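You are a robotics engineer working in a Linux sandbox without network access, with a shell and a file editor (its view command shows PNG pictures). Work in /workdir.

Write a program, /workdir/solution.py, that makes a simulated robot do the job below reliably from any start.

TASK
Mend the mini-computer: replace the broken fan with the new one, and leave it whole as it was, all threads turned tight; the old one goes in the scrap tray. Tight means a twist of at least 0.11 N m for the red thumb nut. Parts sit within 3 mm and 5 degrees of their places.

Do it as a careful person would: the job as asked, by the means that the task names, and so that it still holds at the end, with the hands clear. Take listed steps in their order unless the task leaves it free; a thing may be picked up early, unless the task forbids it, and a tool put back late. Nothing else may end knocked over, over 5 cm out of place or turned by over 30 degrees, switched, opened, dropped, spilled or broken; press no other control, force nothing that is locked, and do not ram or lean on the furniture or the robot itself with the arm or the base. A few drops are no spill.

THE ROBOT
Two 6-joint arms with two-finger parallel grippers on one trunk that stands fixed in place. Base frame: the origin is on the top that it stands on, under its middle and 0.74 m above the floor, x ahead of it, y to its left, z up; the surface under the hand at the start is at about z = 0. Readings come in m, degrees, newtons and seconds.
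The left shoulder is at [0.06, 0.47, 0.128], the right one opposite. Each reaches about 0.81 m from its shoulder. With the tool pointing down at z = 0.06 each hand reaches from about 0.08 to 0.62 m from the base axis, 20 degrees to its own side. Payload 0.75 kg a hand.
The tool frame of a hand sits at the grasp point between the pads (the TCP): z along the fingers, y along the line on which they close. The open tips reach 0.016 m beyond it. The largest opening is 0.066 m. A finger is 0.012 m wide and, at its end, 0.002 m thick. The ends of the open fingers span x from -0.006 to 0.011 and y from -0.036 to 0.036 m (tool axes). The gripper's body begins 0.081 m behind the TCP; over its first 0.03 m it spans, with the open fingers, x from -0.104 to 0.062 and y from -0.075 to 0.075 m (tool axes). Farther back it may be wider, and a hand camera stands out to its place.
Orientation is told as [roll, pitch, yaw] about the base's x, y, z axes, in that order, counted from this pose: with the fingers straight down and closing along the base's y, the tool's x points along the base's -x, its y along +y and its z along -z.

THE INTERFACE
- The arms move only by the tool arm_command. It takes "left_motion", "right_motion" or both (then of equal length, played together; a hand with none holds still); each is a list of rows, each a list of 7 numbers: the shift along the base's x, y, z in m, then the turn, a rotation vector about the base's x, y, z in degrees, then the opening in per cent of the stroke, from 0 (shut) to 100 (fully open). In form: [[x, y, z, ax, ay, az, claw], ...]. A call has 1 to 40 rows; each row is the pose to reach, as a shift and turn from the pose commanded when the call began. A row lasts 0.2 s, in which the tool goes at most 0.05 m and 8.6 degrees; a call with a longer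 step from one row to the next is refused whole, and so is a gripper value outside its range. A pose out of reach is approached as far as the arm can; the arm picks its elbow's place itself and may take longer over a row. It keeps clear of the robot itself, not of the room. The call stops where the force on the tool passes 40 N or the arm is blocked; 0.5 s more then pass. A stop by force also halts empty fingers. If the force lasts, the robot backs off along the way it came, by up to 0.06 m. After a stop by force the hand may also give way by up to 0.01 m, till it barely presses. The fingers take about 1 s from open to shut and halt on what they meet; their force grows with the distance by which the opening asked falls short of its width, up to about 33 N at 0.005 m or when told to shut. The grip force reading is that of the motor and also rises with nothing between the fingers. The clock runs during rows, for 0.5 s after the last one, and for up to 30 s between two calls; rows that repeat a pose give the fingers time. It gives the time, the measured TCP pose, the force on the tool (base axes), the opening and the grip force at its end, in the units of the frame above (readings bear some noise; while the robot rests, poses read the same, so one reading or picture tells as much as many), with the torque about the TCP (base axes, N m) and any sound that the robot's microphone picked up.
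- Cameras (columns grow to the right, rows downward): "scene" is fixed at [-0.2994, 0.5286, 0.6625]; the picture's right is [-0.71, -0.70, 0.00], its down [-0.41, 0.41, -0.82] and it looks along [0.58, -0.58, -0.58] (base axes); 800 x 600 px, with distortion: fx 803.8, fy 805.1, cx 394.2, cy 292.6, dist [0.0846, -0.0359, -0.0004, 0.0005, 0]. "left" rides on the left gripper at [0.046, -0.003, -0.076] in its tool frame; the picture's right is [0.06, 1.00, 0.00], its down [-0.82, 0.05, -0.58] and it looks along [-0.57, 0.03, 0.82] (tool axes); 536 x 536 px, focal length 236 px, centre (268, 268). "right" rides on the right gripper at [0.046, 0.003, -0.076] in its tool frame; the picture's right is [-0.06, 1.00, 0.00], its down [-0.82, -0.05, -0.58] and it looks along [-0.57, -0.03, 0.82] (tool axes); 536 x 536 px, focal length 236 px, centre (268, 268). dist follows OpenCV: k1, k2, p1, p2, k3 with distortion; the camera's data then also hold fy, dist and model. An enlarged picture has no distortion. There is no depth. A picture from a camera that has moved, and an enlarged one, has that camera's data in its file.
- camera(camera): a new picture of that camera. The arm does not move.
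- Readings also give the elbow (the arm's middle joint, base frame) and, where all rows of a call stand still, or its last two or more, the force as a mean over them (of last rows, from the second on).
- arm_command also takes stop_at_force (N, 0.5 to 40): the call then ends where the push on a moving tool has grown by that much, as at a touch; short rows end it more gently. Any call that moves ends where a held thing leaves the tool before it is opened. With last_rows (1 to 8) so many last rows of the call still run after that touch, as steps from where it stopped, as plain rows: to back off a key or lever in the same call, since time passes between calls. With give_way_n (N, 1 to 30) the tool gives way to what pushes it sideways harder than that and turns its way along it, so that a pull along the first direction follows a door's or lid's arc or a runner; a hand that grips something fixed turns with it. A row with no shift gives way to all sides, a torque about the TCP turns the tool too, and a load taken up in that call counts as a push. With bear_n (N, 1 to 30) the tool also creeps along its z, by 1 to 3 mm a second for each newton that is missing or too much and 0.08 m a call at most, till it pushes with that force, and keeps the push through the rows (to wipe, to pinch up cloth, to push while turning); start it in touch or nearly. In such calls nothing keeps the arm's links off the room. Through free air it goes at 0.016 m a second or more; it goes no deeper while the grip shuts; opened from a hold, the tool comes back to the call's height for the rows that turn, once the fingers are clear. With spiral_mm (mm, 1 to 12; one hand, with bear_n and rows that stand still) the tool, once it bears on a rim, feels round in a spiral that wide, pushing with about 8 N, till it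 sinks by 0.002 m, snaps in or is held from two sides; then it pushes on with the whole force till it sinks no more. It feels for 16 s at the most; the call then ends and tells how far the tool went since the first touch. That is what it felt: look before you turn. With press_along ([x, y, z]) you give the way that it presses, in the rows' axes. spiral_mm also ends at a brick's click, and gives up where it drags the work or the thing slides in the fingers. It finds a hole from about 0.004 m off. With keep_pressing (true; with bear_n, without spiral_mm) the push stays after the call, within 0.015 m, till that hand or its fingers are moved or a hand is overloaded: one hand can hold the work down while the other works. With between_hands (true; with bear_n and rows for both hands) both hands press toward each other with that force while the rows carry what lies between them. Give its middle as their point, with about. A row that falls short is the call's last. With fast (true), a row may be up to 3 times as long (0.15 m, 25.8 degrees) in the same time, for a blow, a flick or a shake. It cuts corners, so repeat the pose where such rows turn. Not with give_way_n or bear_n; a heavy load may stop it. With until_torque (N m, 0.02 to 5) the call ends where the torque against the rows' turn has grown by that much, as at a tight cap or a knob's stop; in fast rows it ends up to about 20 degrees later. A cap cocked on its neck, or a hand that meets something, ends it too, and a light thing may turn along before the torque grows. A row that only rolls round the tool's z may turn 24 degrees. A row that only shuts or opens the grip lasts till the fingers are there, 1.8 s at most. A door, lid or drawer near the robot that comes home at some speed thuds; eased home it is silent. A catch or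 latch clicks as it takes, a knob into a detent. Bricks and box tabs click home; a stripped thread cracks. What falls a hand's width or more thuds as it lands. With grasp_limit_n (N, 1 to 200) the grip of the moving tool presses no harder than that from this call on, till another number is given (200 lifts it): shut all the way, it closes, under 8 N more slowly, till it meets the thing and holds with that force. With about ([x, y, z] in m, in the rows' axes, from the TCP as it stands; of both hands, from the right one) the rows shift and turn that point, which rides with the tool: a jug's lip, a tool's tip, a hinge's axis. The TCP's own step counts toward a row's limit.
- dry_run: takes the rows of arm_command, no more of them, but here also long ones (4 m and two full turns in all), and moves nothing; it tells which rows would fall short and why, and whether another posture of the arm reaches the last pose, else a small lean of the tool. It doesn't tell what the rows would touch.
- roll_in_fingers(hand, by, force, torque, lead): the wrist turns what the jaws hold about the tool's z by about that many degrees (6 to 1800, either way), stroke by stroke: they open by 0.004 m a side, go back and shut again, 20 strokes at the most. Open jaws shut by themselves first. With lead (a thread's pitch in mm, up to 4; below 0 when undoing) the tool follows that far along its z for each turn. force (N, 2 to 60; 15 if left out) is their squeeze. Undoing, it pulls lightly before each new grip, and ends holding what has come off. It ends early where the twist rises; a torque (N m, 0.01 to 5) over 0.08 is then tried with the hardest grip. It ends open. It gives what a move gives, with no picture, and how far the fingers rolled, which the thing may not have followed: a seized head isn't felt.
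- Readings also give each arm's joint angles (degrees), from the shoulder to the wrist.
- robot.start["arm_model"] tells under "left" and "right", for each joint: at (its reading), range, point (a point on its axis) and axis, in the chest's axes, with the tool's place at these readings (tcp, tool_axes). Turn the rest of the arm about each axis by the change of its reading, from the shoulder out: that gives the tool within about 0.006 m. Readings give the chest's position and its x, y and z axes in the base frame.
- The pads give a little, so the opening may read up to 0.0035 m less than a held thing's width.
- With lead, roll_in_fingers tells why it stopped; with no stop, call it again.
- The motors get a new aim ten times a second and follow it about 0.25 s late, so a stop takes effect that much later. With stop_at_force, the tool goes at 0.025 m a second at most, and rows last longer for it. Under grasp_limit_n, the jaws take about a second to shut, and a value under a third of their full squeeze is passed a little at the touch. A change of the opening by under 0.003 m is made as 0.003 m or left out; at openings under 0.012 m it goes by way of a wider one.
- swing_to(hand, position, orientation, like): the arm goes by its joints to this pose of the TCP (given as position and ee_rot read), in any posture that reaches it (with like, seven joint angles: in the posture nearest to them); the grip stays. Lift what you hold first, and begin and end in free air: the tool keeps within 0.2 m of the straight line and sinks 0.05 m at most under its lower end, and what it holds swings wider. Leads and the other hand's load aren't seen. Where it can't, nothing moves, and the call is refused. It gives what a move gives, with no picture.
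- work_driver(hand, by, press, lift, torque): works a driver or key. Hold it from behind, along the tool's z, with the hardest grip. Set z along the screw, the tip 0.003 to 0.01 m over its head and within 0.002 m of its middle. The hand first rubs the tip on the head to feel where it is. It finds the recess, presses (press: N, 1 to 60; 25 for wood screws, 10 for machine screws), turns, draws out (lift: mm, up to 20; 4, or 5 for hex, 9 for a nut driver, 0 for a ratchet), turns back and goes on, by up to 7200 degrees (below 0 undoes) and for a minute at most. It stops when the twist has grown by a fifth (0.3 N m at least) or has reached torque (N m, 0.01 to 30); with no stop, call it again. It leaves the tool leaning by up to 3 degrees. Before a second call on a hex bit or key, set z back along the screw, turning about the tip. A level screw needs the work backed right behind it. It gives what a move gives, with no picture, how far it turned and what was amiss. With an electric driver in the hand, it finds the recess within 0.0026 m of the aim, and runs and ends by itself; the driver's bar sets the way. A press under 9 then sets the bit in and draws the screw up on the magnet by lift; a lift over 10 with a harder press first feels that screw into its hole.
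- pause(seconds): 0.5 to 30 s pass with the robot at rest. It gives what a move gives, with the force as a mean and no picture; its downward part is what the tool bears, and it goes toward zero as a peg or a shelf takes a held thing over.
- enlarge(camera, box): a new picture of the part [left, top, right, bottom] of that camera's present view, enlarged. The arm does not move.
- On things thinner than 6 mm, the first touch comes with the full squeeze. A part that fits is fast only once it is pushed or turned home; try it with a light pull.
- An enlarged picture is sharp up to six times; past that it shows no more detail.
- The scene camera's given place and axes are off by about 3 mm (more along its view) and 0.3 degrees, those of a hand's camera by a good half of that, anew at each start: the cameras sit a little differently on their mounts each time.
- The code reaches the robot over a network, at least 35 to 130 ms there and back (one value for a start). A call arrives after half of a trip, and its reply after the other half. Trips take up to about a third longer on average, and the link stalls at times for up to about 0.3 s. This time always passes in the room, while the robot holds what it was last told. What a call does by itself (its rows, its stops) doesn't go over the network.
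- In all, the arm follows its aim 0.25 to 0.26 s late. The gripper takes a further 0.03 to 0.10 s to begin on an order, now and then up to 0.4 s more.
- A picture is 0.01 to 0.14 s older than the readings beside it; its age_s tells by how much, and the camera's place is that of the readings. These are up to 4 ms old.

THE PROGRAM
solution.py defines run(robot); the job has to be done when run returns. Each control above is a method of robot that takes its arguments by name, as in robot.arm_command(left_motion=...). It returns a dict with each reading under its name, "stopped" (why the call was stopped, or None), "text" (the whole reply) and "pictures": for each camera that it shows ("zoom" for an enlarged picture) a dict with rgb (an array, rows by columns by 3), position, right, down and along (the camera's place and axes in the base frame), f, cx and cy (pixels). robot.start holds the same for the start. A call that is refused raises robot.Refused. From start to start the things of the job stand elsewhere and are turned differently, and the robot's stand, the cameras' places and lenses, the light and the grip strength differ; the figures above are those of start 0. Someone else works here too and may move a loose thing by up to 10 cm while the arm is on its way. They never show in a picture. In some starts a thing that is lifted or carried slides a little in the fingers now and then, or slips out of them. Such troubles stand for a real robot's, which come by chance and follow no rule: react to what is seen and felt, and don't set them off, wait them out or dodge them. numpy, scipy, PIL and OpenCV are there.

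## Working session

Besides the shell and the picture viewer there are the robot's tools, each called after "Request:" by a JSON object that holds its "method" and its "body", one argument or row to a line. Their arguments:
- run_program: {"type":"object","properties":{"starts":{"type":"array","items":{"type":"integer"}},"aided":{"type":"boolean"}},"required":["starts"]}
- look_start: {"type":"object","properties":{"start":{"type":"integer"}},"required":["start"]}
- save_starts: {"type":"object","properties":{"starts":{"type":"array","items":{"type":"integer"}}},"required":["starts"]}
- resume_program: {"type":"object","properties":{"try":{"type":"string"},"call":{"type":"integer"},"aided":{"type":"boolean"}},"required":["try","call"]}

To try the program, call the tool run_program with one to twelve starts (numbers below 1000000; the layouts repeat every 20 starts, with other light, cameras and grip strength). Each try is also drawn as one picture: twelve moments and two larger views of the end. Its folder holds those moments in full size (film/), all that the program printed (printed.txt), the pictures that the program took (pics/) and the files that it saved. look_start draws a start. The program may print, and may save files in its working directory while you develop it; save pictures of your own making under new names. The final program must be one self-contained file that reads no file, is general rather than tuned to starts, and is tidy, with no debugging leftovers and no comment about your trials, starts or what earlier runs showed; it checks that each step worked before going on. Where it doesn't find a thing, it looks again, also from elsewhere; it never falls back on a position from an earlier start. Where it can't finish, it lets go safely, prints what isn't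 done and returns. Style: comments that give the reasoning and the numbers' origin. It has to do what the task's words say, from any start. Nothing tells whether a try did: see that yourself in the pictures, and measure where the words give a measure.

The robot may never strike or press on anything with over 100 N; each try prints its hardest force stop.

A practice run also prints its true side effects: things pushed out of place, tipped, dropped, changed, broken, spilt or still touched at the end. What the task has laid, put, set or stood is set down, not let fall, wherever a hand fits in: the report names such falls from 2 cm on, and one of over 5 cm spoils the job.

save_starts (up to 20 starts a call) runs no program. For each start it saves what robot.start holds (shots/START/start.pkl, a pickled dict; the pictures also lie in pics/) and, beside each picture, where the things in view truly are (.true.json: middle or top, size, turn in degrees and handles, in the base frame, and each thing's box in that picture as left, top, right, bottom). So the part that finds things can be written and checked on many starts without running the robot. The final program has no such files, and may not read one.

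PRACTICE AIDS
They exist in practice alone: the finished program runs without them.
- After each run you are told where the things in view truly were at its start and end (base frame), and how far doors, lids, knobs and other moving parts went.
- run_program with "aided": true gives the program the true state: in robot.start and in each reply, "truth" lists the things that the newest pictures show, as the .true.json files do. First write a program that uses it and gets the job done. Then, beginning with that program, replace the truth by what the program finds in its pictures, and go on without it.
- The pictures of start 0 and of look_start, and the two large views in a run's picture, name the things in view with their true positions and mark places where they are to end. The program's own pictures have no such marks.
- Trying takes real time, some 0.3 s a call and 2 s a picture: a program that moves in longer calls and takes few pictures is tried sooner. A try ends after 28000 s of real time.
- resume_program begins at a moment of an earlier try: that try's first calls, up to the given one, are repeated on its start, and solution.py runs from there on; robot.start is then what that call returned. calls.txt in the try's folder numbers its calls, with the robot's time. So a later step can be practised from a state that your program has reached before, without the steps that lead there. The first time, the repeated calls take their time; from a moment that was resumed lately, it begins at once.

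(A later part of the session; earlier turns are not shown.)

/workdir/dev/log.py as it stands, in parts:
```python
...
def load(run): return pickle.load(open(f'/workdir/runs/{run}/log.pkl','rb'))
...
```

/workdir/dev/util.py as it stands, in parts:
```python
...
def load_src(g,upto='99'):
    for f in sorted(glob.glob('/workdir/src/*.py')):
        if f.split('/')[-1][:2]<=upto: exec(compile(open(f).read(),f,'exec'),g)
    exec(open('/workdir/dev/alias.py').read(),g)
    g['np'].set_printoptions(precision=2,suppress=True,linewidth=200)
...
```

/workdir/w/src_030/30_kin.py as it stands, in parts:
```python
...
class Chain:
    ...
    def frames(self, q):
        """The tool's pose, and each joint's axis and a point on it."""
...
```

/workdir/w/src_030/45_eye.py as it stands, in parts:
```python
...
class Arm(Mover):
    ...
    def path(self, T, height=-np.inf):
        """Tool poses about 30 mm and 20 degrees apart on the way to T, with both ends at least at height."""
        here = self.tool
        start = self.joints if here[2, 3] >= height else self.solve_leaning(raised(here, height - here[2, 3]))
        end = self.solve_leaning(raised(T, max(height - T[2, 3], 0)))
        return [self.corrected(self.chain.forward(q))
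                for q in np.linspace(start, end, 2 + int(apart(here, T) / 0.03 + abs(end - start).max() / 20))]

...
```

View /workdir/runs/031_start343/film.png

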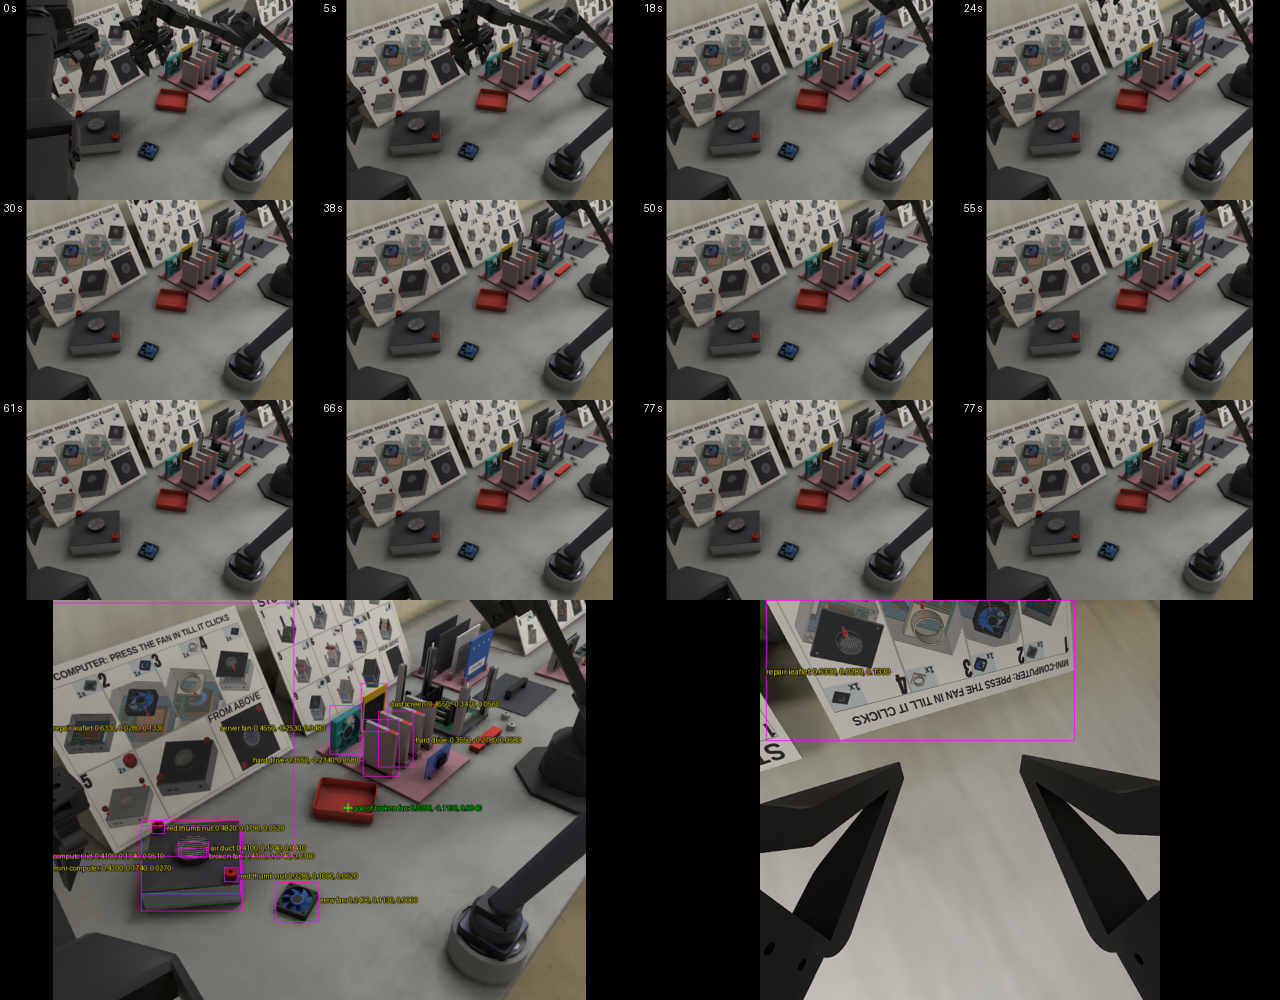

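```bash
cd /workdir; export OMP_NUM_THREADS=1 OPENBLAS_NUM_THREADS=1; python3 - <<'E'
import sys;sys.path.insert(0,'/workdir/dev')
from log import *
import glob
for r in sorted(glob.glob('/workdir/runs/031*')+glob.glob('/workdir/runs/030*'))[:24]:
    L=load(r.split('/')[-1]);prev=L[0]['start'];out=[]
    s=prev;print(r[-8:],'elbows',s['left_joint angles'][3],s['right_joint angles'][3],'wrists',s['left_joint angles'][5],s['right_joint angles'][5],'z',s['left_position'][2],s['right_position'][2],end=' ')
    for e in L[1:]:
        if e['kind']=='call' and 'right_position' in e['r']:
            if e['control']=='swing_to':
                o='left' if e['args']['hand']=='right' else 'right'
                out.append((e['n'],o[0],np.round((np.array(e['r'][o+'_position'])-prev[o+'_position'])*1e3,1).tolist()))
            prev=e['r']
    print(out[:6])
E
```

```text
start303 elbows 88.0 11.2 wrists 98.3 119.1 z 0.2711 0.1975 [(1, 'r', [0.8, 1.2, -9.5]), (5, 'l', [-0.2, -0.1, -0.2]), (717, 'r', [0.0, 0.0, 0.0]), (896, 'r', [0.0, 0.0, 0.0])]
start310 elbows 78.7 32.3 wrists 104.8 109.1 z 0.3028 0.2153 [(1, 'r', [0.2, -0.3, 0.0]), (4, 'l', [-0.3, 0.1, -0.2]), (775, 'r', [0.0, 0.0, 0.0]), (944, 'r', [0.0, 0.0, 0.0])]
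start313 elbows 85.0 51.6 wrists 90.2 100.9 z 0.2175 0.2155 [(1, 'r', [0.0, 0.1, 0.0]), (4, 'l', [-0.5, 0.1, -0.3]), (730, 'l', [0.0, 0.0, 0.0]), (939, 'r', [0.0, 0.0, 0.0])]
start314 elbows 85.1 44.6 wrists 90.1 103.8 z 0.2173 0.2155 [(1, 'r', [0.0, -0.1, 0.0]), (4, 'l', [-0.3, 0.1, -0.3]), (774, 'r', [0.0, 0.0, 0.0]), (1108, 'r', [0.0, 0.0, 0.0])]
start315 elbows 94.3 39.4 wrists 88.4 106.1 z 0.2179 0.2156 [(1, 'r', [0.5, -0.1, -0.1]), (4, 'l', [-0.3, 0.4, -0.3]), (733, 'r', [0.0, 0.0, 0.0]), (920, 'r', [0.0, 0.0, 0.0])]
start316 elbows 84.7 27.9 wrists 95.4 111.3 z 0.2515 0.2154 [(1, 'r', [-0.5, -0.8, 3.0]), (4, 'l', [-0.3, 0.0, -0.2]), (778, 'r', [0.0, -0.1, 0.0]), (941, 'r', [0.0, 0.0, 0.0])]
start317 elbows 74.2 62.6 wrists 93.0 96.7 z 0.2171 0.2161 [(1, 'r', [-0.2, -0.5, 0.1]), (4, 'l', [-0.4, 0.1, -0.1]), (816, 'r', [0.0, 0.0, 0.0]), (1014, 'r', [0.0, 0.0, 0.0])]
start318 elbows 38.6 80.7 wrists 106.5 94.7 z 0.2155 0.2417 [(1, 'r', [0.3, -0.4, 0.0]), (4, 'l', [-0.5, 0.5, -0.7]), (496, 'r', [0.0, 0.0, 0.0]), (879, 'r', [0.0, 0.0, 0.0]), (1098, 'r', [0.0, 0.0, 0.0])]
start319 elbows 78.9 99.2 wrists 113.1 85.5 z 0.3484 0.2032 [(1, 'r', [0.0, -0.3, -0.1]), (4, 'l', [-0.3, -0.2, 0.4]), (754, 'r', [0.0, 0.0, 0.0]), (936, 'r', [0.0, 0.0, 0.0])]
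start321 elbows 93.8 99.1 wrists 96.0 85.5 z 0.2615 0.2035 [(1, 'r', [0.2, 0.0, 0.0]), (4, 'l', [-0.1, 0.4, 0.3]), (328, 'r', [0.0, 0.0, 0.0]), (433, 'r', [0.0, 0.0, 0.0]), (772, 'r', [0.0, 0.0, 0.0]), (975, 'r', [0.0, 0.0, 0.0])]
start327 elbows 86.7 26.2 wrists 101.3 112.0 z 0.2873 0.2155 [(1, 'r', [-0.3, -1.0, 3.6]), (4, 'l', [-0.3, 0.0, -0.2]), (756, 'r', [0.0, 0.0, 0.0]), (933, 'r', [0.0, 0.0, 0.0])]
start331 elbows 77.9 72.5 wrists 100.1 93.5 z 0.273 0.2168 [(1, 'r', [-0.1, -0.3, 0.1]), (4, 'l', [-0.3, 0.1, 0.1]), (785, 'r', [0.0, 0.0, 0.0]), (984, 'l', [0.0, 0.0, 0.0])]
start340 elbows 81.0 20.0 wrists 96.4 115.0 z 0.2535 0.2156 [(1, 'r', [0.5, 0.4, -1.4]), (4, 'l', [-2.1, 0.7, -0.1]), (722, 'l', [0.0, 0.0, 0.0])]
start341 elbows 81.0 99.1 wrists 111.3 85.5 z 0.3403 0.2037 [(1, 'r', [-0.1, 0.0, 0.0]), (4, 'l', [-0.2, -0.1, 0.4]), (958, 'r', [0.1, 0.0, 0.0]), (1141, 'r', [-0.1, 0.0, 0.0])]
start342 elbows 78.4 71.2 wrists 91.7 94.0 z 0.2168 0.2167 [(1, 'r', [-0.2, -0.3, 0.0]), (4, 'l', [-0.5, 0.2, -0.2]), (843, 'l', [0.0, 0.0, 0.0]), (1040, 'r', [0.0, 0.0, 0.0])]
start343 elbows 79.9 11.1 wrists 106.3 119.1 z 0.3126 0.1972 [(1, 'r', [0.4, 0.1, -12.1]), (5, 'l', [-0.2, 0.0, -0.1]), (8, 'l', [0.0, 0.0, -0.1]), (10, 'l', [0.0, 0.0, -0.1]), (12, 'l', [0.0, 0.0, 0.0]), (14, 'l', [0.0, 0.0, 0.0])]
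start344 elbows 61.7 81.6 wrists 97.1 94.1 z 0.2163 0.2379 [(1, 'r', [0.1, -0.2, 0.0]), (4, 'l', [-0.6, 0.3, -0.7]), (861, 'r', [0.0, 0.0, 0.0]), (1058, 'l', [0.0, 0.0, 0.0])]
start345 elbows 92.7 99.2 wrists 105.2 85.4 z 0.3073 0.2033 [(1, 'r', [0.0, 0.0, 0.0]), (4, 'l', [-0.1, 0.1, 0.4]), (933, 'r', [0.0, 0.0, 0.0]), (1085, 'r', [0.0, 0.0, 0.0])]
start346 elbows 82.7 58.2 wrists 98.1 98.3 z 0.2669 0.2158 [(1, 'r', [-0.1, -0.2, 0.0]), (4, 'l', [-0.4, 0.1, -0.2]), (574, 'r', [0.0, 0.0, 0.0]), (974, 'r', [0.0, 0.0, 0.0]), (1158, 'r', [0.0, 0.0, 0.0])]
start347 elbows 81.8 33.4 wrists 107.5 114.0 z 0.3199 0.2628 [(1, 'r', [0.1, 0.7, -2.1]), (4, 'l', [-0.4, 0.4, 0.5]), (870, 'r', [0.0, 0.0, 0.0]), (1031, 'r', [0.0, 0.0, 0.0])]
start348 elbows 80.1 39.0 wrists 99.5 106.2 z 0.2717 0.2159 [(1, 'r', [0.0, 0.0, 0.0]), (4, 'l', [-0.4, 0.6, 0.0]), (449, 'r', [0.0, 0.0, 0.0]), (507, 'l', [0.0, 0.0, 0.0]), (1040, 'r', [0.0, 0.0, 0.0]), (1228, 'r', [0.0, 0.0, 0.0])]
start349 elbows 78.2 54.0 wrists 107.3 100.0 z 0.3175 0.2159 [(1, 'r', [-0.4, 0.0, 0.0]), (4, 'l', [-0.2, 0.2, -0.1]), (618, 'r', [0.0, -0.1, 0.0]), (870, 'r', [0.0, 0.0, 0.0]), (1051, 'r', [0.0, 0.0, 0.0])]
start350 elbows 88.1 37.5 wrists 89.5 110.3 z 0.2169 0.2457 [(1, 'r', [0.1, 0.1, -1.1]), (4, 'l', [-0.5, 0.0, 0.1]), (1126, 'r', [0.0, 0.0, 0.0]), (1331, 'r', [0.0, 0.0, 0.0])]
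start351 elbows 79.8 76.7 wrists 91.5 92.4 z 0.2169 0.2171 [(1, 'r', [0.1, -0.2, 0.0]), (4, 'l', [-0.4, 0.1, -0.4]), (832, 'r', [0.0, 0.0, 0.0]), (1023, 'l', [0.0, 0.0, 0.0])]
```

```bash
cd /workdir; export OMP_NUM_THREADS=1 OPENBLAS_NUM_THREADS=1; cat runs/031_start340/printed.txt | cut -c1-200 | head -24; python3 dev/log.py 031_start340 675 706 | cut -c1-250
```

```text
DROP thumb nut at [267.  42.  59.] n152
While taking off the first nut: the thumb nut slipped out of the fingers. n153
NOTED thumb nut c[313.   1.   5.] tilt 3 on None askew False | true [([109, 95, 52], -62.0, 0), ([317, 0, 7], -106.0, 0)] n170
DROP thumb nut at [107.  95.  84.] n314
While taking off the second nut: the thumb nut slipped out of the fingers. n315
NOTED thumb nut c[104.  93.  61.] tilt 1 on None askew True | true [([109, 95, 57], -41.0, 0), ([317, 0, 7], -106.0, 0)] n332
DROP air duct at [377. 117.  15.] n540
While fitting the air duct: the air duct slipped out of the fingers. n541
NOTED air duct c[376. 117.  10.] tilt 0 on None askew False | true [([376, 117, 9], -63.0, 0)] n557
DROP thumb nut at [315.   2.  63.] n653
While tightening the first nut: the thumb nut slipped out of the fingers. n654
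NOTED thumb nut c[271. -11.  10.] tilt 88 on None askew True | true [([1, 140, 7], -22.0, 0), ([275, -17, 8], -145.0, 90)] n670
While tightening the first nut: the right arm was stopped (stopped in row 5 (right hand): the force on the tool passed its limit at 55 N (the readings are from after the stop); the commanded pose is n
While clearing up: the right arm was stopped (stopped in row 2 (right hand): the force on the tool passed its limit at 62 N (the readings are from after the stop); the commanded pose is now the measur
While clearing up: the right arm was stopped (stopped in row 2 (right hand): the force on the tool passed its limit at 55 N (the readings are from after the stop); the commanded pose is now the measur
While clearing up: the right arm was stopped (stopped in row 2 (right hand): the force on the tool passed its limit at 68 N (the readings are from after the stop); the commanded pose is now the measur
While clearing up: the right arm was stopped (stopped in row 2 (right hand): the force on the tool passed its limit at 52 N (the readings are from after the stop); the commanded pose is now the measur
While clearing up: the right arm was stopped (stopped in row 2 (right hand): the force on the tool passed its limit at 54 N (the readings are from after the stop); the commanded pose is now the measur
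While clearing up: the right arm was stopped (stopped in row 2 (right hand): the force on the tool passed its limit at 56 N (the readings are from after the stop); the commanded pose is now the measur
While clearing up: the right arm was stopped (stopped in row 2 (right hand): the force on the tool passed its limit at 55 N (the readings are from after the stop); the commanded pose is now the measur
While clearing up: the right arm was stopped (stopped in row 2 (right hand): the force on the tool passed its limit at 61 N (the readings are from after the stop); the commanded pose is now the measur
While clearing up: the right arm was stopped (stopped in row 2 (right hand): the force on the tool passed its limit at 58 N (the readings are from after the stop); the commanded pose is now the measur
While clearing up: the right arm was stopped (stopped in row 2 (right hand): the force on the tool passed its limit at 56 N (the readings are from after the stop); the commanded pose is now the measur
While clearing up: the right arm was stopped (stopped in row 2 (right hand): the force on the tool passed its limit at 59 N (the readings are from after the stop); the commanded pose is now the measur
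   676 NOTE screw_on/fetch/make_ready/put_aside choose thumb nut sq0 -> 12.91 right (1.1 s)
677 t981 take/grip/approach/set_fingers r 1 (292.0 -423.7 256.7 y0.1 t1.8) F [0, 0, -1] Tz 0.02 w29.8   
678 t985 grip/approach/travel/drive3 r 17 (246.4 -25.3 176.9 y-58.1 t21.0) F [-2, -8, -2] Tz 0.00 w29.8   
679 t986 grip/approach/travel/drive3 r 2 (263.0 1.6 187.3 y-59.2 t18.6) F [-2, -5, -2] Tz -0.01 w29.8   
680 t988 grip/approach/travel/drive3 r 4 (261.0 2.7 69.8 y-58.9 t20.2) F [0, 2, 2] Tz -0.03 w29.8   
   681 fit#1262 grip/approach/look/level LID (197.5 68.6 42.2 y-64.5 t0.2) d [10.4, -10.6, 0.2, 0.0, -0.2, 0.4] m1.00 s0.21
   681 fit#1263 grip/approach/look/level TRAY (274.8 -117.6 0.4 y85.9 t0.1) d [-0.6, 1.3, 0.4, -0.1, -0.1, -1.6] m0.92 s0.42
   682 fit#1265 take/grip/approach/look STANDING_NUT (285.1 -26.3 10.8 y-146.2 t87.7) d [10.8, -9.2, 1.5, 0.1, 0.1, 3.7] m0.75 s1.00
683 t990 take/grip/approach/drive3 r 2 (276.2 -14.5 38.2 y-54.8 t20.7) F [4, 11, -1] Tz -0.10 w29.8   
   684 fit#1269 grip/approach/look/level LID (197.8 69.2 42.5 y-64.3 t0.1) d [10.7, -10.0, 0.5, 0.1, -0.1, 0.6] m1.00 s0.13
   684 fit#1270 grip/approach/look/level TRAY (275.8 -116.7 0.4 y85.3 t0.0) d [0.3, 2.2, 0.4, -0.0, 0.0, -2.2] m0.89 s0.37
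   685 fit#1272 take/grip/approach/look STANDING_NUT (285.2 -26.4 9.5 y-147.5 t87.6) d [0.1, -0.1, -1.3, 0.1, 0.1, -1.2] m0.72 s1.00
686 t992 take/grip/settle/drive3 r 1 (276.0 -13.5 43.6 y-55.7 t19.9) F [3, 11, -2] Tz -0.05 w29.8   
687 t993 take/grip/settle/drive3 r 1 (276.1 -16.8 36.3 y-56.0 t19.9) F [1, 2, 2] Tz -0.08 w29.8   
688 t994 take/grip/lower/drive3 r 1 (278.3 -19.1 28.1 y-56.2 t20.4) F [-3, -7, 1] Tz -0.06 w29.8   
689 t995 take/grip/lower/drive3 r 1 (279.3 -17.0 27.6 y-56.3 t20.0) F [3, 8, -2] Tz -0.03 w29.8   
690 t995 take/grip/lower/drive3 r 1 (279.5 -16.4 27.5 y-56.3 t19.9) F [3, 8, -2] Tz -0.04 w29.8   
691 t996 take/grip/lower/drive3 r 1 (280.1 -18.5 22.8 y-56.0 t20.1) F [0, 0, 0] Tz 0.02 w29.8   
692 t997 take/grip/lower/drive3 r 1 (280.5 -18.8 20.7 y-56.1 t19.9) F [-2, -2, 6] Tz 0.04 w29.8   
693 t998 take/grip/relax/drive3 r 1 (280.4 -18.9 20.8 y-56.1 t19.9) F [-2, -4, -1] Tz 0.03 w29.8   
694 t999 take/grip/shut_on/set_fingers r 1 (280.5 -18.1 21.9 y-56.1 t19.9) F [-1, -3, 0] Tz 0.03 w15.8   
695 t1001 take/lift2/lift/drive3 r 3 (281.4 -16.7 33.4 y-56.3 t20.0) F [0, -1, -4] Tz 0.07 w15.8   
696 t1002 take/lift2/lift/drive3 r 1 (280.4 -19.9 44.2 y-56.0 t19.9) F [-1, 0, -2] Tz 0.06 w15.8   
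   697 fit#1295 ft2/lift/view/inspect_load STANDING_NUT (286.3 -28.0 31.5 y-147.4 t88.1) d [0.2, -0.4, -0.3, -0.5, -0.3, -0.1] m0.64 s0.69
   697 fit#1296 ft2/lift/view/inspect_load STANDING_NUT (284.2 -24.9 36.5 y-147.2 t88.1) d [-1.8, 2.7, 4.7, -3.6, -2.4, 0.1] m0.74 s0.66
698 t1004 put_aside/set_down/travel/drive3 r 5 (281.0 -19.4 173.8 y-55.9 t20.0) F [0, 0, -2] Tz 0.02 w15.8   
699 t1010 put_aside/set_down/travel/drive3 r 26 (143.8 -91.3 170.5 y31.7 t65.4) F [5, 8, -1] Tz -0.09 w15.8   
700 t1012 put_aside/set_down/travel/drive3 r 5 (143.3 -81.2 69.6 y22.0 t71.0) F [2, 2, 0] Tz -0.18 w15.8 stopped in row 5 (right hand): the force on the tool passed its limit at 55 N (the readings are from after the stop); the commanded pose is now t
   700 MISHAP _run/screw_on/fetch/make_ready/put_aside/set_down/travel/drive3 ('the right arm was stopped (stopped in row 5 (right hand): the force on the tool passed its limit at 55 N (the readings are from after the stop); the commanded pose is now
701 t1013 empty_hand/set_down/travel/drive3 r 2 (143.3 -81.2 69.5 y22.0 t70.9) F [0, -1, 1] Tz -0.05 w15.8 stopped in row 2 (right hand): the force on the tool passed its limit at 62 N (the readings are from after the stop); the commanded pose is now
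   701 MISHAP _run/recover/empty_hand/set_down/travel/drive3 ('the right arm was stopped (stopped in row 2 (right hand): the force on the tool passed its limit at 62 N (the readings are from after the stop); the commanded pose is now the measured one
702 t1015 empty_hand/set_down/travel/drive3 r 2 (143.2 -81.2 69.3 y22.0 t70.8) F [0, -1, 0] Tz -0.03 w15.8 stopped in row 2 (right hand): the force on the tool passed its limit at 55 N (the readings are from after the stop); the commanded pose is now
   702 MISHAP _run/recover/empty_hand/set_down/travel/drive3 ('the right arm was stopped (stopped in row 2 (right hand): the force on the tool passed its limit at 55 N (the readings are from after the stop); the commanded pose is now the measured one
703 t1016 empty_hand/set_down/travel/drive3 r 2 (142.8 -81.2 68.5 y22.0 t70.7) F [1, 0, 1] Tz -0.04 w15.8 stopped in row 2 (right hand): the force on the tool passed its limit at 68 N (the readings are from after the stop); the commanded pose is now 
   703 MISHAP _run/recover/empty_hand/set_down/travel/drive3 ('the right arm was stopped (stopped in row 2 (right hand): the force on the tool passed its limit at 68 N (the readings are from after the stop); the commanded pose is now the measured one
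704 t1018 empty_hand/set_down/travel/drive3 r 2 (142.8 -81.2 68.5 y22.0 t70.7) F [0, 0, 0] Tz 0.03 w15.8 stopped in row 2 (right hand): the force on the tool passed its limit at 52 N (the readings are from after the stop); the commanded pose is now t
   704 MISHAP _run/recover/empty_hand/set_down/travel/drive3 ('the right arm was stopped (stopped in row 2 (right hand): the force on the tool passed its limit at 52 N (the readings are from after the stop); the commanded pose is now the measured one
705 t1020 empty_hand/set_down/travel/drive3 r 2 (142.6 -81.0 68.3 y22.0 t70.6) F [1, -1, 1] Tz -0.01 w15.8 stopped in row 2 (right hand): the force on the tool passed its limit at 54 N (the readings are from after the stop); the commanded pose is now
   705 MISHAP _run/recover/empty_hand/set_down/travel/drive3 ('the right arm was stopped (stopped in row 2 (right hand): the force on the tool passed its limit at 54 N (the readings are from after the stop); the commanded pose is now the measured one
706 t1021 empty_hand/set_down/travel/drive3 r 2 (142.5 -80.8 68.3 y21.8 t70.6) F [-1, 1, 1] Tz -0.02 w15.8 stopped in row 2 (right hand): the force on the tool passed its limit at 56 N (the readings are from after the stop); the commanded pose is now
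   706 MISHAP _run/recover/empty_hand/set_down/travel/drive3 ('the right arm was stopped (stopped in row 2 (right hand): the force on the tool passed its limit at 56 N (the readings are from after the stop); the commanded pose is now the measured one
```

View /workdir/runs/031_start340/film.png

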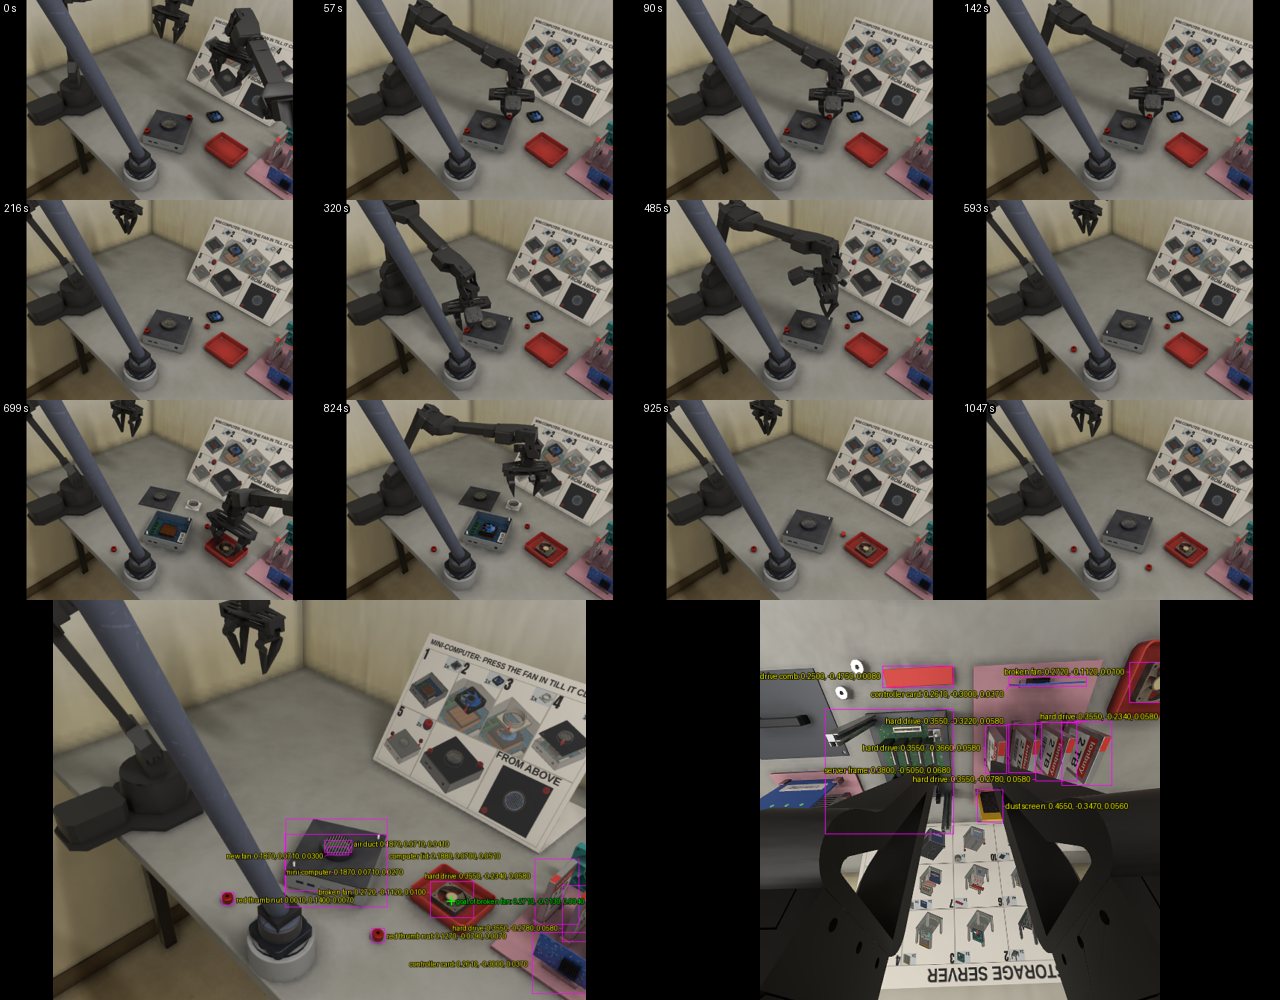

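```bash
cd /workdir; export OMP_NUM_THREADS=1 OPENBLAS_NUM_THREADS=1; python3 - <<'E'
import sys;sys.path.insert(0,'/workdir/dev')
from log import *
load_src(G)
L=load('031_start340');s=L[0]['start'];ch=G['Chain'](s['arm_model']['right'],np.array(s['chest position']))
n=0
for e in L[1:]:
    if e['kind']=='call':
        n=e['n']
        if 698<=n<=702 or n>=713:
            r=e['r'];a=e['args'];print(n,e['control'],e['where'][-40:],r.get('right_position'),r.get('right_joint angles'),r.get('right_elbow'),r['right_ft_force'],(r['stopped'] or '')[:80])
            if n in(700,701):
                print(np.array(a['right_motion'])*[1e3,1e3,1e3,1,1,1,1]);q=np.array(r['right_joint angles'])[ch.used];T,ax,pt=ch.frames(q);print('points',pt*1e3);print(T);print('hand',G['apply'](T,G['HAND_POINTS']).min(0),G['apply'](T,G['HAND_POINTS']).max(0))
                print([ (t['name'],t.get('centre')) for t in e['truth'] or []])
    elif e['kind']=='drive' and 698<=n<=702: print('   drive',e['q0'],e['q'],e['q1'],e['T'][:3,3])
E
ls runs/031_start340 runs/031_start340/film; grep -n "^70[0-2]" runs/031_start340/calls.txt | cut -c1-200
```

```text
698 arm_command e_ready/put_aside/set_down/travel/drive3 [0.281, -0.0194, 0.1738] [70.4, 39.8, 0.0, 42.3, -17.6, 108.0, 122.3] [0.1401, -0.2459, 0.3208] [0.4, 0.0, -2.5] 
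   drive [ 70.44  42.17  63.   -16.6   86.19 129.15] [ 70.44  39.78  42.63 -17.43 107.97 122.48] [ 70.47  39.78  42.35 -17.62 107.99 122.37] [ 0.28 -0.02  0.17]
699 arm_command e_ready/put_aside/set_down/travel/drive3 [0.1438, -0.0913, 0.1705] [60.5, 35.9, 0.0, 70.0, 43.8, 124.6, 37.0] [0.17, -0.275, 0.3359] [5.1, 8.1, -1.2] 
   drive [ 70.47  39.78  42.35 -17.62 107.99 122.37] [ 60.56  35.76  70.28  44.22 124.84  37.12] [ 60.47  35.91  70.09  43.77 124.6   36.92] [ 0.14 -0.09  0.17]
700 arm_command e_ready/put_aside/set_down/travel/drive3 [0.1433, -0.0812, 0.0696] [61.7, 50.3, 0.0, 67.4, 40.8, 121.8, 41.5] [0.1879, -0.2329, 0.274] [1.5, 2.2, 0.5] stopped in row 5 (right hand): the force on the tool passed its limit at 55 N (t
[[   3.37    9.36  -40.77   -3.56    0.46   -0.23    0.  ]
 [   4.15   11.42  -69.82   -6.52    1.21   -0.37    0.  ]
 [   3.94   11.58  -99.09   -9.47    1.93   -0.44    0.  ]
 [   2.76    9.8  -128.42  -12.43    2.63   -0.45    0.  ]
 [   0.6     6.07 -157.65  -15.38    3.31   -0.4     0.  ]]
points [[  60.   -470.     80.1 ]
 [  60.   -470.    128.1 ]
 [ 187.49 -233.29  274.  ]
 [ 271.41  -77.38  181.06]
 [ 313.41    0.62  134.5 ]
 [ 224.09  -42.42  100.51]]
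[[-0.32 -0.41 -0.85  0.14]
 [-0.08  0.91 -0.41 -0.08]
 [ 0.94 -0.06 -0.33  0.07]
 [ 0.    0.    0.    1.  ]]
hand [ 0.16 -0.12 -0.01] [0.36 0.05 0.19]
[('mini-computer', [0.187, 0.071, 0.027]), ('air duct', [0.187, 0.071, 0.041]), ('computer lid', [0.188, 0.07, 0.051]), ('new fan', [0.187, 0.071, 0.03]), ('red thumb nut', [0.001, 0.14, 0.007]), ('red thumb nut', [0.128, -0.081, 0.067]), ('broken fan', [0.272, -0.112, 0.01]), ('scrap tray', None), ('scrap tray', [0.271, -0.113, 0.013]), ('controller card', [0.261, -0.3, 0.037]), ('hard drive', [0.355, -0.234, 0.058]), ('hard drive', [0.355, -0.278, 0.058]), ('drive holder', [0.367, -0.3, 0.012]), ('server fan', [0.455, -0.253, 0.048]), ('dust screen', [0.455, -0.347, 0.056])]
701 arm_command ecover/empty_hand/set_down/travel/drive3 [0.1433, -0.0812, 0.0695] [61.7, 50.2, 0.0, 67.5, 40.8, 121.7, 41.4] [0.1879, -0.2329, 0.274] [-0.5, -0.6, 1.1] stopped in row 2 (right hand): the force on the tool passed its limit at 62 N (t
[[ -0.4   -6.96 -30.46  -1.49   2.37   0.07   0.  ]
 [ -1.26 -12.76 -52.09  -1.88   4.28   0.23   0.  ]]
points [[  60.   -470.     80.1 ]
 [  60.   -470.    128.1 ]
 [ 187.37 -233.52  274.47]
 [ 271.29  -77.6   181.53]
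 [ 313.29    0.39  134.97]
 [ 223.96  -42.52  100.85]]
[[-0.32 -0.41 -0.85  0.14]
 [-0.08  0.91 -0.41 -0.08]
 [ 0.94 -0.06 -0.33  0.07]
 [ 0.    0.    0.    1.  ]]
hand [ 0.16 -0.12 -0.01] [0.36 0.05 0.19]
[('mini-computer', [0.187, 0.071, 0.027]), ('air duct', [0.187, 0.071, 0.041]), ('computer lid', [0.188, 0.07, 0.051]), ('new fan', [0.187, 0.071, 0.03]), ('red thumb nut', [0.001, 0.14, 0.007]), ('red thumb nut', [0.128, -0.081, 0.067]), ('broken fan', [0.272, -0.112, 0.01]), ('scrap tray', None), ('scrap tray', [0.271, -0.113, 0.013]), ('controller card', [0.261, -0.3, 0.037]), ('hard drive', [0.355, -0.234, 0.058]), ('hard drive', [0.355, -0.278, 0.058]), ('drive holder', [0.367, -0.3, 0.012]), ('server fan', [0.455, -0.253, 0.048]), ('dust screen', [0.455, -0.347, 0.056])]
702 arm_command ecover/empty_hand/set_down/travel/drive3 [0.1432, -0.0812, 0.0693] [61.7, 50.2, 0.0, 67.5, 40.8, 121.5, 41.2] [0.187, -0.2342, 0.274] [0.5, -0.6, 0.1] stopped in row 2 (right hand): the force on the tool passed its limit at 55 N (t
713 arm_command ecover/empty_hand/set_down/travel/drive3 [0.1426, -0.0803, 0.0687] [61.8, 50.2, 0.0, 67.5, 40.9, 121.3, 41.6] [0.1869, -0.233, 0.274] [1.8, 2.1, 0.7] stopped in row 2 (right hand): the force on the tool passed its limit at 48 N (t
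714 arm_command ecover/empty_hand/set_down/travel/drive3 [0.1423, -0.0801, 0.0684] [61.8, 50.2, 0.0, 67.5, 40.9, 121.2, 41.7] [0.1869, -0.233, 0.274] [-0.2, -0.2, -0.4] stopped in row 2 (right hand): the force on the tool passed its limit at 58 N (t
715 arm_command thdraw/empty_hand/set_down/travel/drive3 [0.1423, -0.0801, 0.0683] [61.8, 50.2, 0.0, 67.5, 40.9, 121.2, 41.6] [0.1869, -0.233, 0.274] [-0.8, -1.1, -0.2] stopped in row 2 (right hand): the force on the tool passed its limit at 57 N (t
716 arm_command _run/withdraw/lower/drive3 [0.1423, -0.0801, 0.0683] [61.8, 50.2, 0.0, 67.5, 40.9, 121.2, 41.6] [0.1869, -0.233, 0.274] [0.2, -0.6, 0.5] 
717 arm_command _run/withdraw/lower/drive3 [0.1423, -0.0801, 0.0683] [61.8, 50.2, 0.0, 67.5, 40.8, 121.2, 41.6] [0.1869, -0.233, 0.274] [-4.1, -6.7, 11.5] 
718 arm_command _run/withdraw/let_go/relax/drive3 [0.1422, -0.08, 0.0682] [61.8, 50.2, 0.0, 67.5, 40.8, 121.1, 41.7] [0.1869, -0.233, 0.274] [-0.2, -2.8, 4.6] 
719 arm_command _run/withdraw/let_go/set_fingers [0.1422, -0.08, 0.0682] [61.8, 50.2, 0.0, 67.5, 40.8, 121.1, 41.7] [0.1869, -0.233, 0.274] [-1.7, -0.3, 2.4] 
720 arm_command _run/withdraw/let_go/drive3 [0.1669, -0.07, 0.0759] [60.0, 53.3, 0.0, 59.1, 41.3, 125.4, 42.9] [0.1981, -0.231, 0.259] [-5.6, -7.9, 1.7] 
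721 arm_command _run/withdraw/go_home/travel/drive3 [0.1641, -0.0721, 0.1955] [59.5, 36.6, 0.0, 59.9, 43.6, 125.6, 39.4] [0.1748, -0.275, 0.3329] [4.0, 9.1, -1.0] 
722 swing_to _run/withdraw/go_home/travel/get_in_step [0.1646, -0.0715, 0.1967] [59.5, 36.6, 0.0, 59.6, 43.6, 125.6, 39.4] [0.1748, -0.275, 0.3329] [-3.9, -6.2, -1.5] 
723 arm_command _run/withdraw/go_home/travel/drive3 [0.1679, -0.0674, 0.1887] [59.4, 38.0, 0.0, 58.7, 43.4, 125.2, 39.5] [0.178, -0.2709, 0.328] [-5.2, -7.0, -1.1] 
724 arm_command _run/withdraw/go_home/travel/drive3 [0.2982, -0.4237, 0.2544] [11.7, -21.0, 0.0, 106.3, -0.8, 96.0, 12.0] [0.009, -0.481, 0.429] [3.2, 0.1, 3.1] 
runs/031_start340:
calls.txt
film
film.png
log.pkl
pics
printed.txt
solution.py

runs/031_start340/film:
00_0s.png
01_57s.png
02_90s.png
03_142s.png
04_216s.png
05_320s.png
06_485s.png
07_593s.png
08_699s.png
09_824s.png
10_925s.png
11_1047s.png
700:700 1011.8 s arm_command
701:701 1013.2 s arm_command
702:702 1014.9 s arm_command
```

```bash
cd /workdir; export OMP_NUM_THREADS=1 OPENBLAS_NUM_THREADS=1; python3 dev/log.py 031_start348 521 552 | cut -c1-200; echo ...; python3 dev/log.py 031_start348 596 636 -f | cut -c1-200
```

```text
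   521 fit#948 _s/survey/hunt/ASKEW FALLEN_OLD_FAN (287.1 -197.9 2.8 y-111.2 t1.2) d [-1.5, -3.9, -27.2, 1.0, 1.0, -111.2] m0.92 s1.00
   521 fit#949 _s/survey/hunt/ASKEW EDGE_OLD_FAN (261.5 -238.2 59.9 y69.6 t80.8) d [-27.1, -44.1, 29.9, 68.5, 50.6, 57.1] m0.42 s1.00
   521 NOTE _s/survey/hunt/<genexpr> support FALLEN_OLD_FAN_SHAPE tilt 0 [0. 0.]
   521 NOTE _s/survey/hunt/<genexpr> support FALLEN_OLD_FAN_SHAPE tilt 1 [1.37 1.27]
   521 NOTE _s/survey/hunt/<genexpr> support FALLEN_OLD_FAN_SHAPE tilt 1 [1.37 1.27]
   521 NOTE note NOTED broken fan c[ 287. -196.    9.] tilt 1 on scrap tray askew False | true [([288, -206, 10], -114.0, 0)] n521
   521 NOTE _run/fit/fetch/make_ready choose new fan sq1 -> 3.06 right (0.2 s)
522 t924 _run/fit/fetch/set_fingers r 1 (309.2 -313.8 162.8 y99.9 t4.6) F [1, 0, 0] Tz -0.01 w65.8   
523 t928 fetch/overlook/travel/drive3 r 14 (167.0 64.9 147.3 y179.7 t4.4) F [-2, -9, -2] Tz 0.00 w65.8   
   524 fit#960 fit/fetch/overlook/look CASE (197.5 118.0 -2.4 y87.5 t0.4) d [9.4, 8.8, -2.4, -0.3, 0.3, -1.8] m0.87 s0.62
525 t929 take/grip/approach/set_fingers r 1 (167.0 65.2 147.9 y179.7 t4.5) F [-2, -9, -2] Tz 0.00 w65.8   
   525 MISHAP _run/fit/fetch/take/grip/approach ("the right hand can't get at the new fan",)
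526 t930 survey/go_home/travel/drive3 r 2 (166.8 64.9 189.2 y179.6 t4.5) F [-2, -10, -3] Tz 0.02 w65.8   
527 t932 survey/go_home/travel/drive3 r 5 (154.5 0.0 185.5 y179.8 t4.5) F [1, 8, 2] Tz 0.00 w65.8   
528 t939 survey/go_home/travel/drive3 r 31 (312.5 -394.6 260.5 y15.6 t5.5) F [4, 0, 2] Tz 0.03 w65.8   
529 t940 survey/go_home/travel/drive3 r 3 (296.7 -425.2 256.8 y-0.1 t5.4) F [4, 1, 2] Tz 0.04 w65.8   
   532 NOTE _run/fit/fetch/make_ready choose new fan sq1 -> 3.19 left (0.1 s)
533 t941 _run/fit/fetch/set_fingers l 1 (293.0 423.4 251.3 y0.3 t1.8) F [1, 1, -1] Tz -0.01 w65.8   
534 t944 fetch/overlook/travel/drive3 l 12 (197.1 107.0 184.4 y-92.7 t1.2) F [-1, 4, -1] Tz 0.01 w65.8   
535 t945 fetch/overlook/travel/drive3 l 2 (199.3 108.9 142.6 y-92.7 t1.1) F [1, -1, 1] Tz -0.01 w65.8   
   536 fit#981 fit/fetch/overlook/look CASE (203.1 100.7 1.1 y84.5 t0.1) d [4.7, -17.9, 1.1, -0.0, -0.1, -3.0] m0.92 s0.89
537 t946 take/grip/approach/set_fingers l 1 (198.9 109.2 142.2 y-92.7 t1.1) F [0, -1, 1] Tz -0.03 w65.8   
   537 MISHAP _run/fit/fetch/take/grip/approach ("the left hand can't get at the new fan",)
538 t947 survey/go_home/travel/drive3 l 2 (199.2 107.4 186.7 y-92.7 t0.9) F [0, -1, -3] Tz 0.02 w65.8   
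539 t950 survey/go_home/travel/drive3 l 12 (297.0 421.8 250.6 y-0.2 t1.6) F [4, 0, 2] Tz 0.01 w65.8   
   542 NOTE _run/fit/fetch/make_ready choose new fan sq1 -> 2.20 right (0.1 s)
543 t952 _run/fit/fetch/set_fingers r 1 (295.7 -425.6 256.7 y-0.3 t5.4) F [2, 1, 0] Tz 0.02 w65.8   
544 t958 fetch/overlook/travel/drive3 r 30 (198.5 -21.7 196.6 y163.6 t4.6) F [-2, -5, -2] Tz 0.00 w65.8   
545 t960 fetch/overlook/travel/drive3 r 2 (168.8 0.9 186.7 y174.4 t4.5) F [0, -6, -1] Tz 0.01 w65.8   
546 t961 fetch/overlook/travel/drive3 r 5 (184.3 60.3 185.1 y174.8 t4.3) F [1, 4, 1] Tz -0.04 w65.8   
547 t962 fetch/overlook/travel/drive3 r 2 (183.9 61.0 143.0 y174.5 t3.9) F [2, 13, 1] Tz -0.04 w65.8   
   548 fit#1002 fit/fetch/overlook/look CASE (198.4 118.3 -0.3 y87.4 t0.1) d [-4.4, 17.5, -0.3, 0.1, 0.0, 2.9] m0.88 s0.79
549 t964 take/grip/approach/set_fingers r 1 (183.9 61.2 143.5 y174.5 t4.0) F [2, 11, 2] Tz 0.00 w65.8   
   549 MISHAP _run/fit/fetch/take/grip/approach ("the right hand can't get at the new fan",)
550 t965 survey/go_home/travel/drive3 r 3 (183.9 60.7 191.0 y174.5 t4.3) F [-2, -2, 0] Tz 0.02 w65.8   
551 t967 survey/go_home/travel/drive3 r 5 (168.6 -3.7 188.6 y174.6 t4.4) F [2, 8, 3] Tz 0.00 w65.8   
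552 t974 survey/go_home/travel/drive3 r 30 (307.0 -402.5 259.3 y10.8 t5.2) F [3, 2, 0] Tz -0.01 w65.8   
...
   596 fit#1088 fit/fetch/overlook/look CASE (198.5 118.0 -0.1 y87.5 t0.1) d [-3.4, 16.9, -0.1, 0.0, 0.0, 3.0] m0.88 s0.79
   597 MISHAP _run/fit/fetch/take/grip/approach ("the right hand can't get at the new fan",)
   604 NOTE _run/fit/fetch/make_ready choose new fan sq1 -> 3.19 left (0.1 s)
   608 fit#1109 fit/fetch/overlook/look CASE (189.5 102.0 -0.1 y84.5 t0.1) d [-9.1, -15.9, -0.1, 0.0, 0.0, -3.0] m0.56 s0.92
   608 fit#1110 fit/fetch/overlook/look CASE (202.2 100.7 -0.1 y84.5 t0.3) d [3.6, -17.2, -0.1, -0.1, -0.2, -3.0] m0.90 s0.91
   612 fit#1117 take/grip/approach/look NEW_FAN (166.9 -113.1 0.0 y-21.6 t0.0) d [-3.7, 0.4, 0.0, 0.0, -0.0, -1.6] m0.86 s1.00
   614 fit#1121 take/grip/approach/look NEW_FAN (166.9 -112.6 0.1 y-21.6 t0.0) d [-0.1, 0.6, 0.1, 0.0, -0.0, -0.0] m0.90 s1.00
   631 fit#1154 ft2/lift/view/inspect_load NEW_FAN (165.4 -113.2 22.7 y-21.4 t0.5) d [-0.2, -0.4, -0.1, -0.0, -0.2, 0.3] m0.95 s0.89
   635 NOTE drop DROP new fan at [181. -76.  70.] n635
   636 MISHAP _run/fit/enter/travel/drive3/drive3/__init__ ('the new fan slipped out of the fingers',)
```

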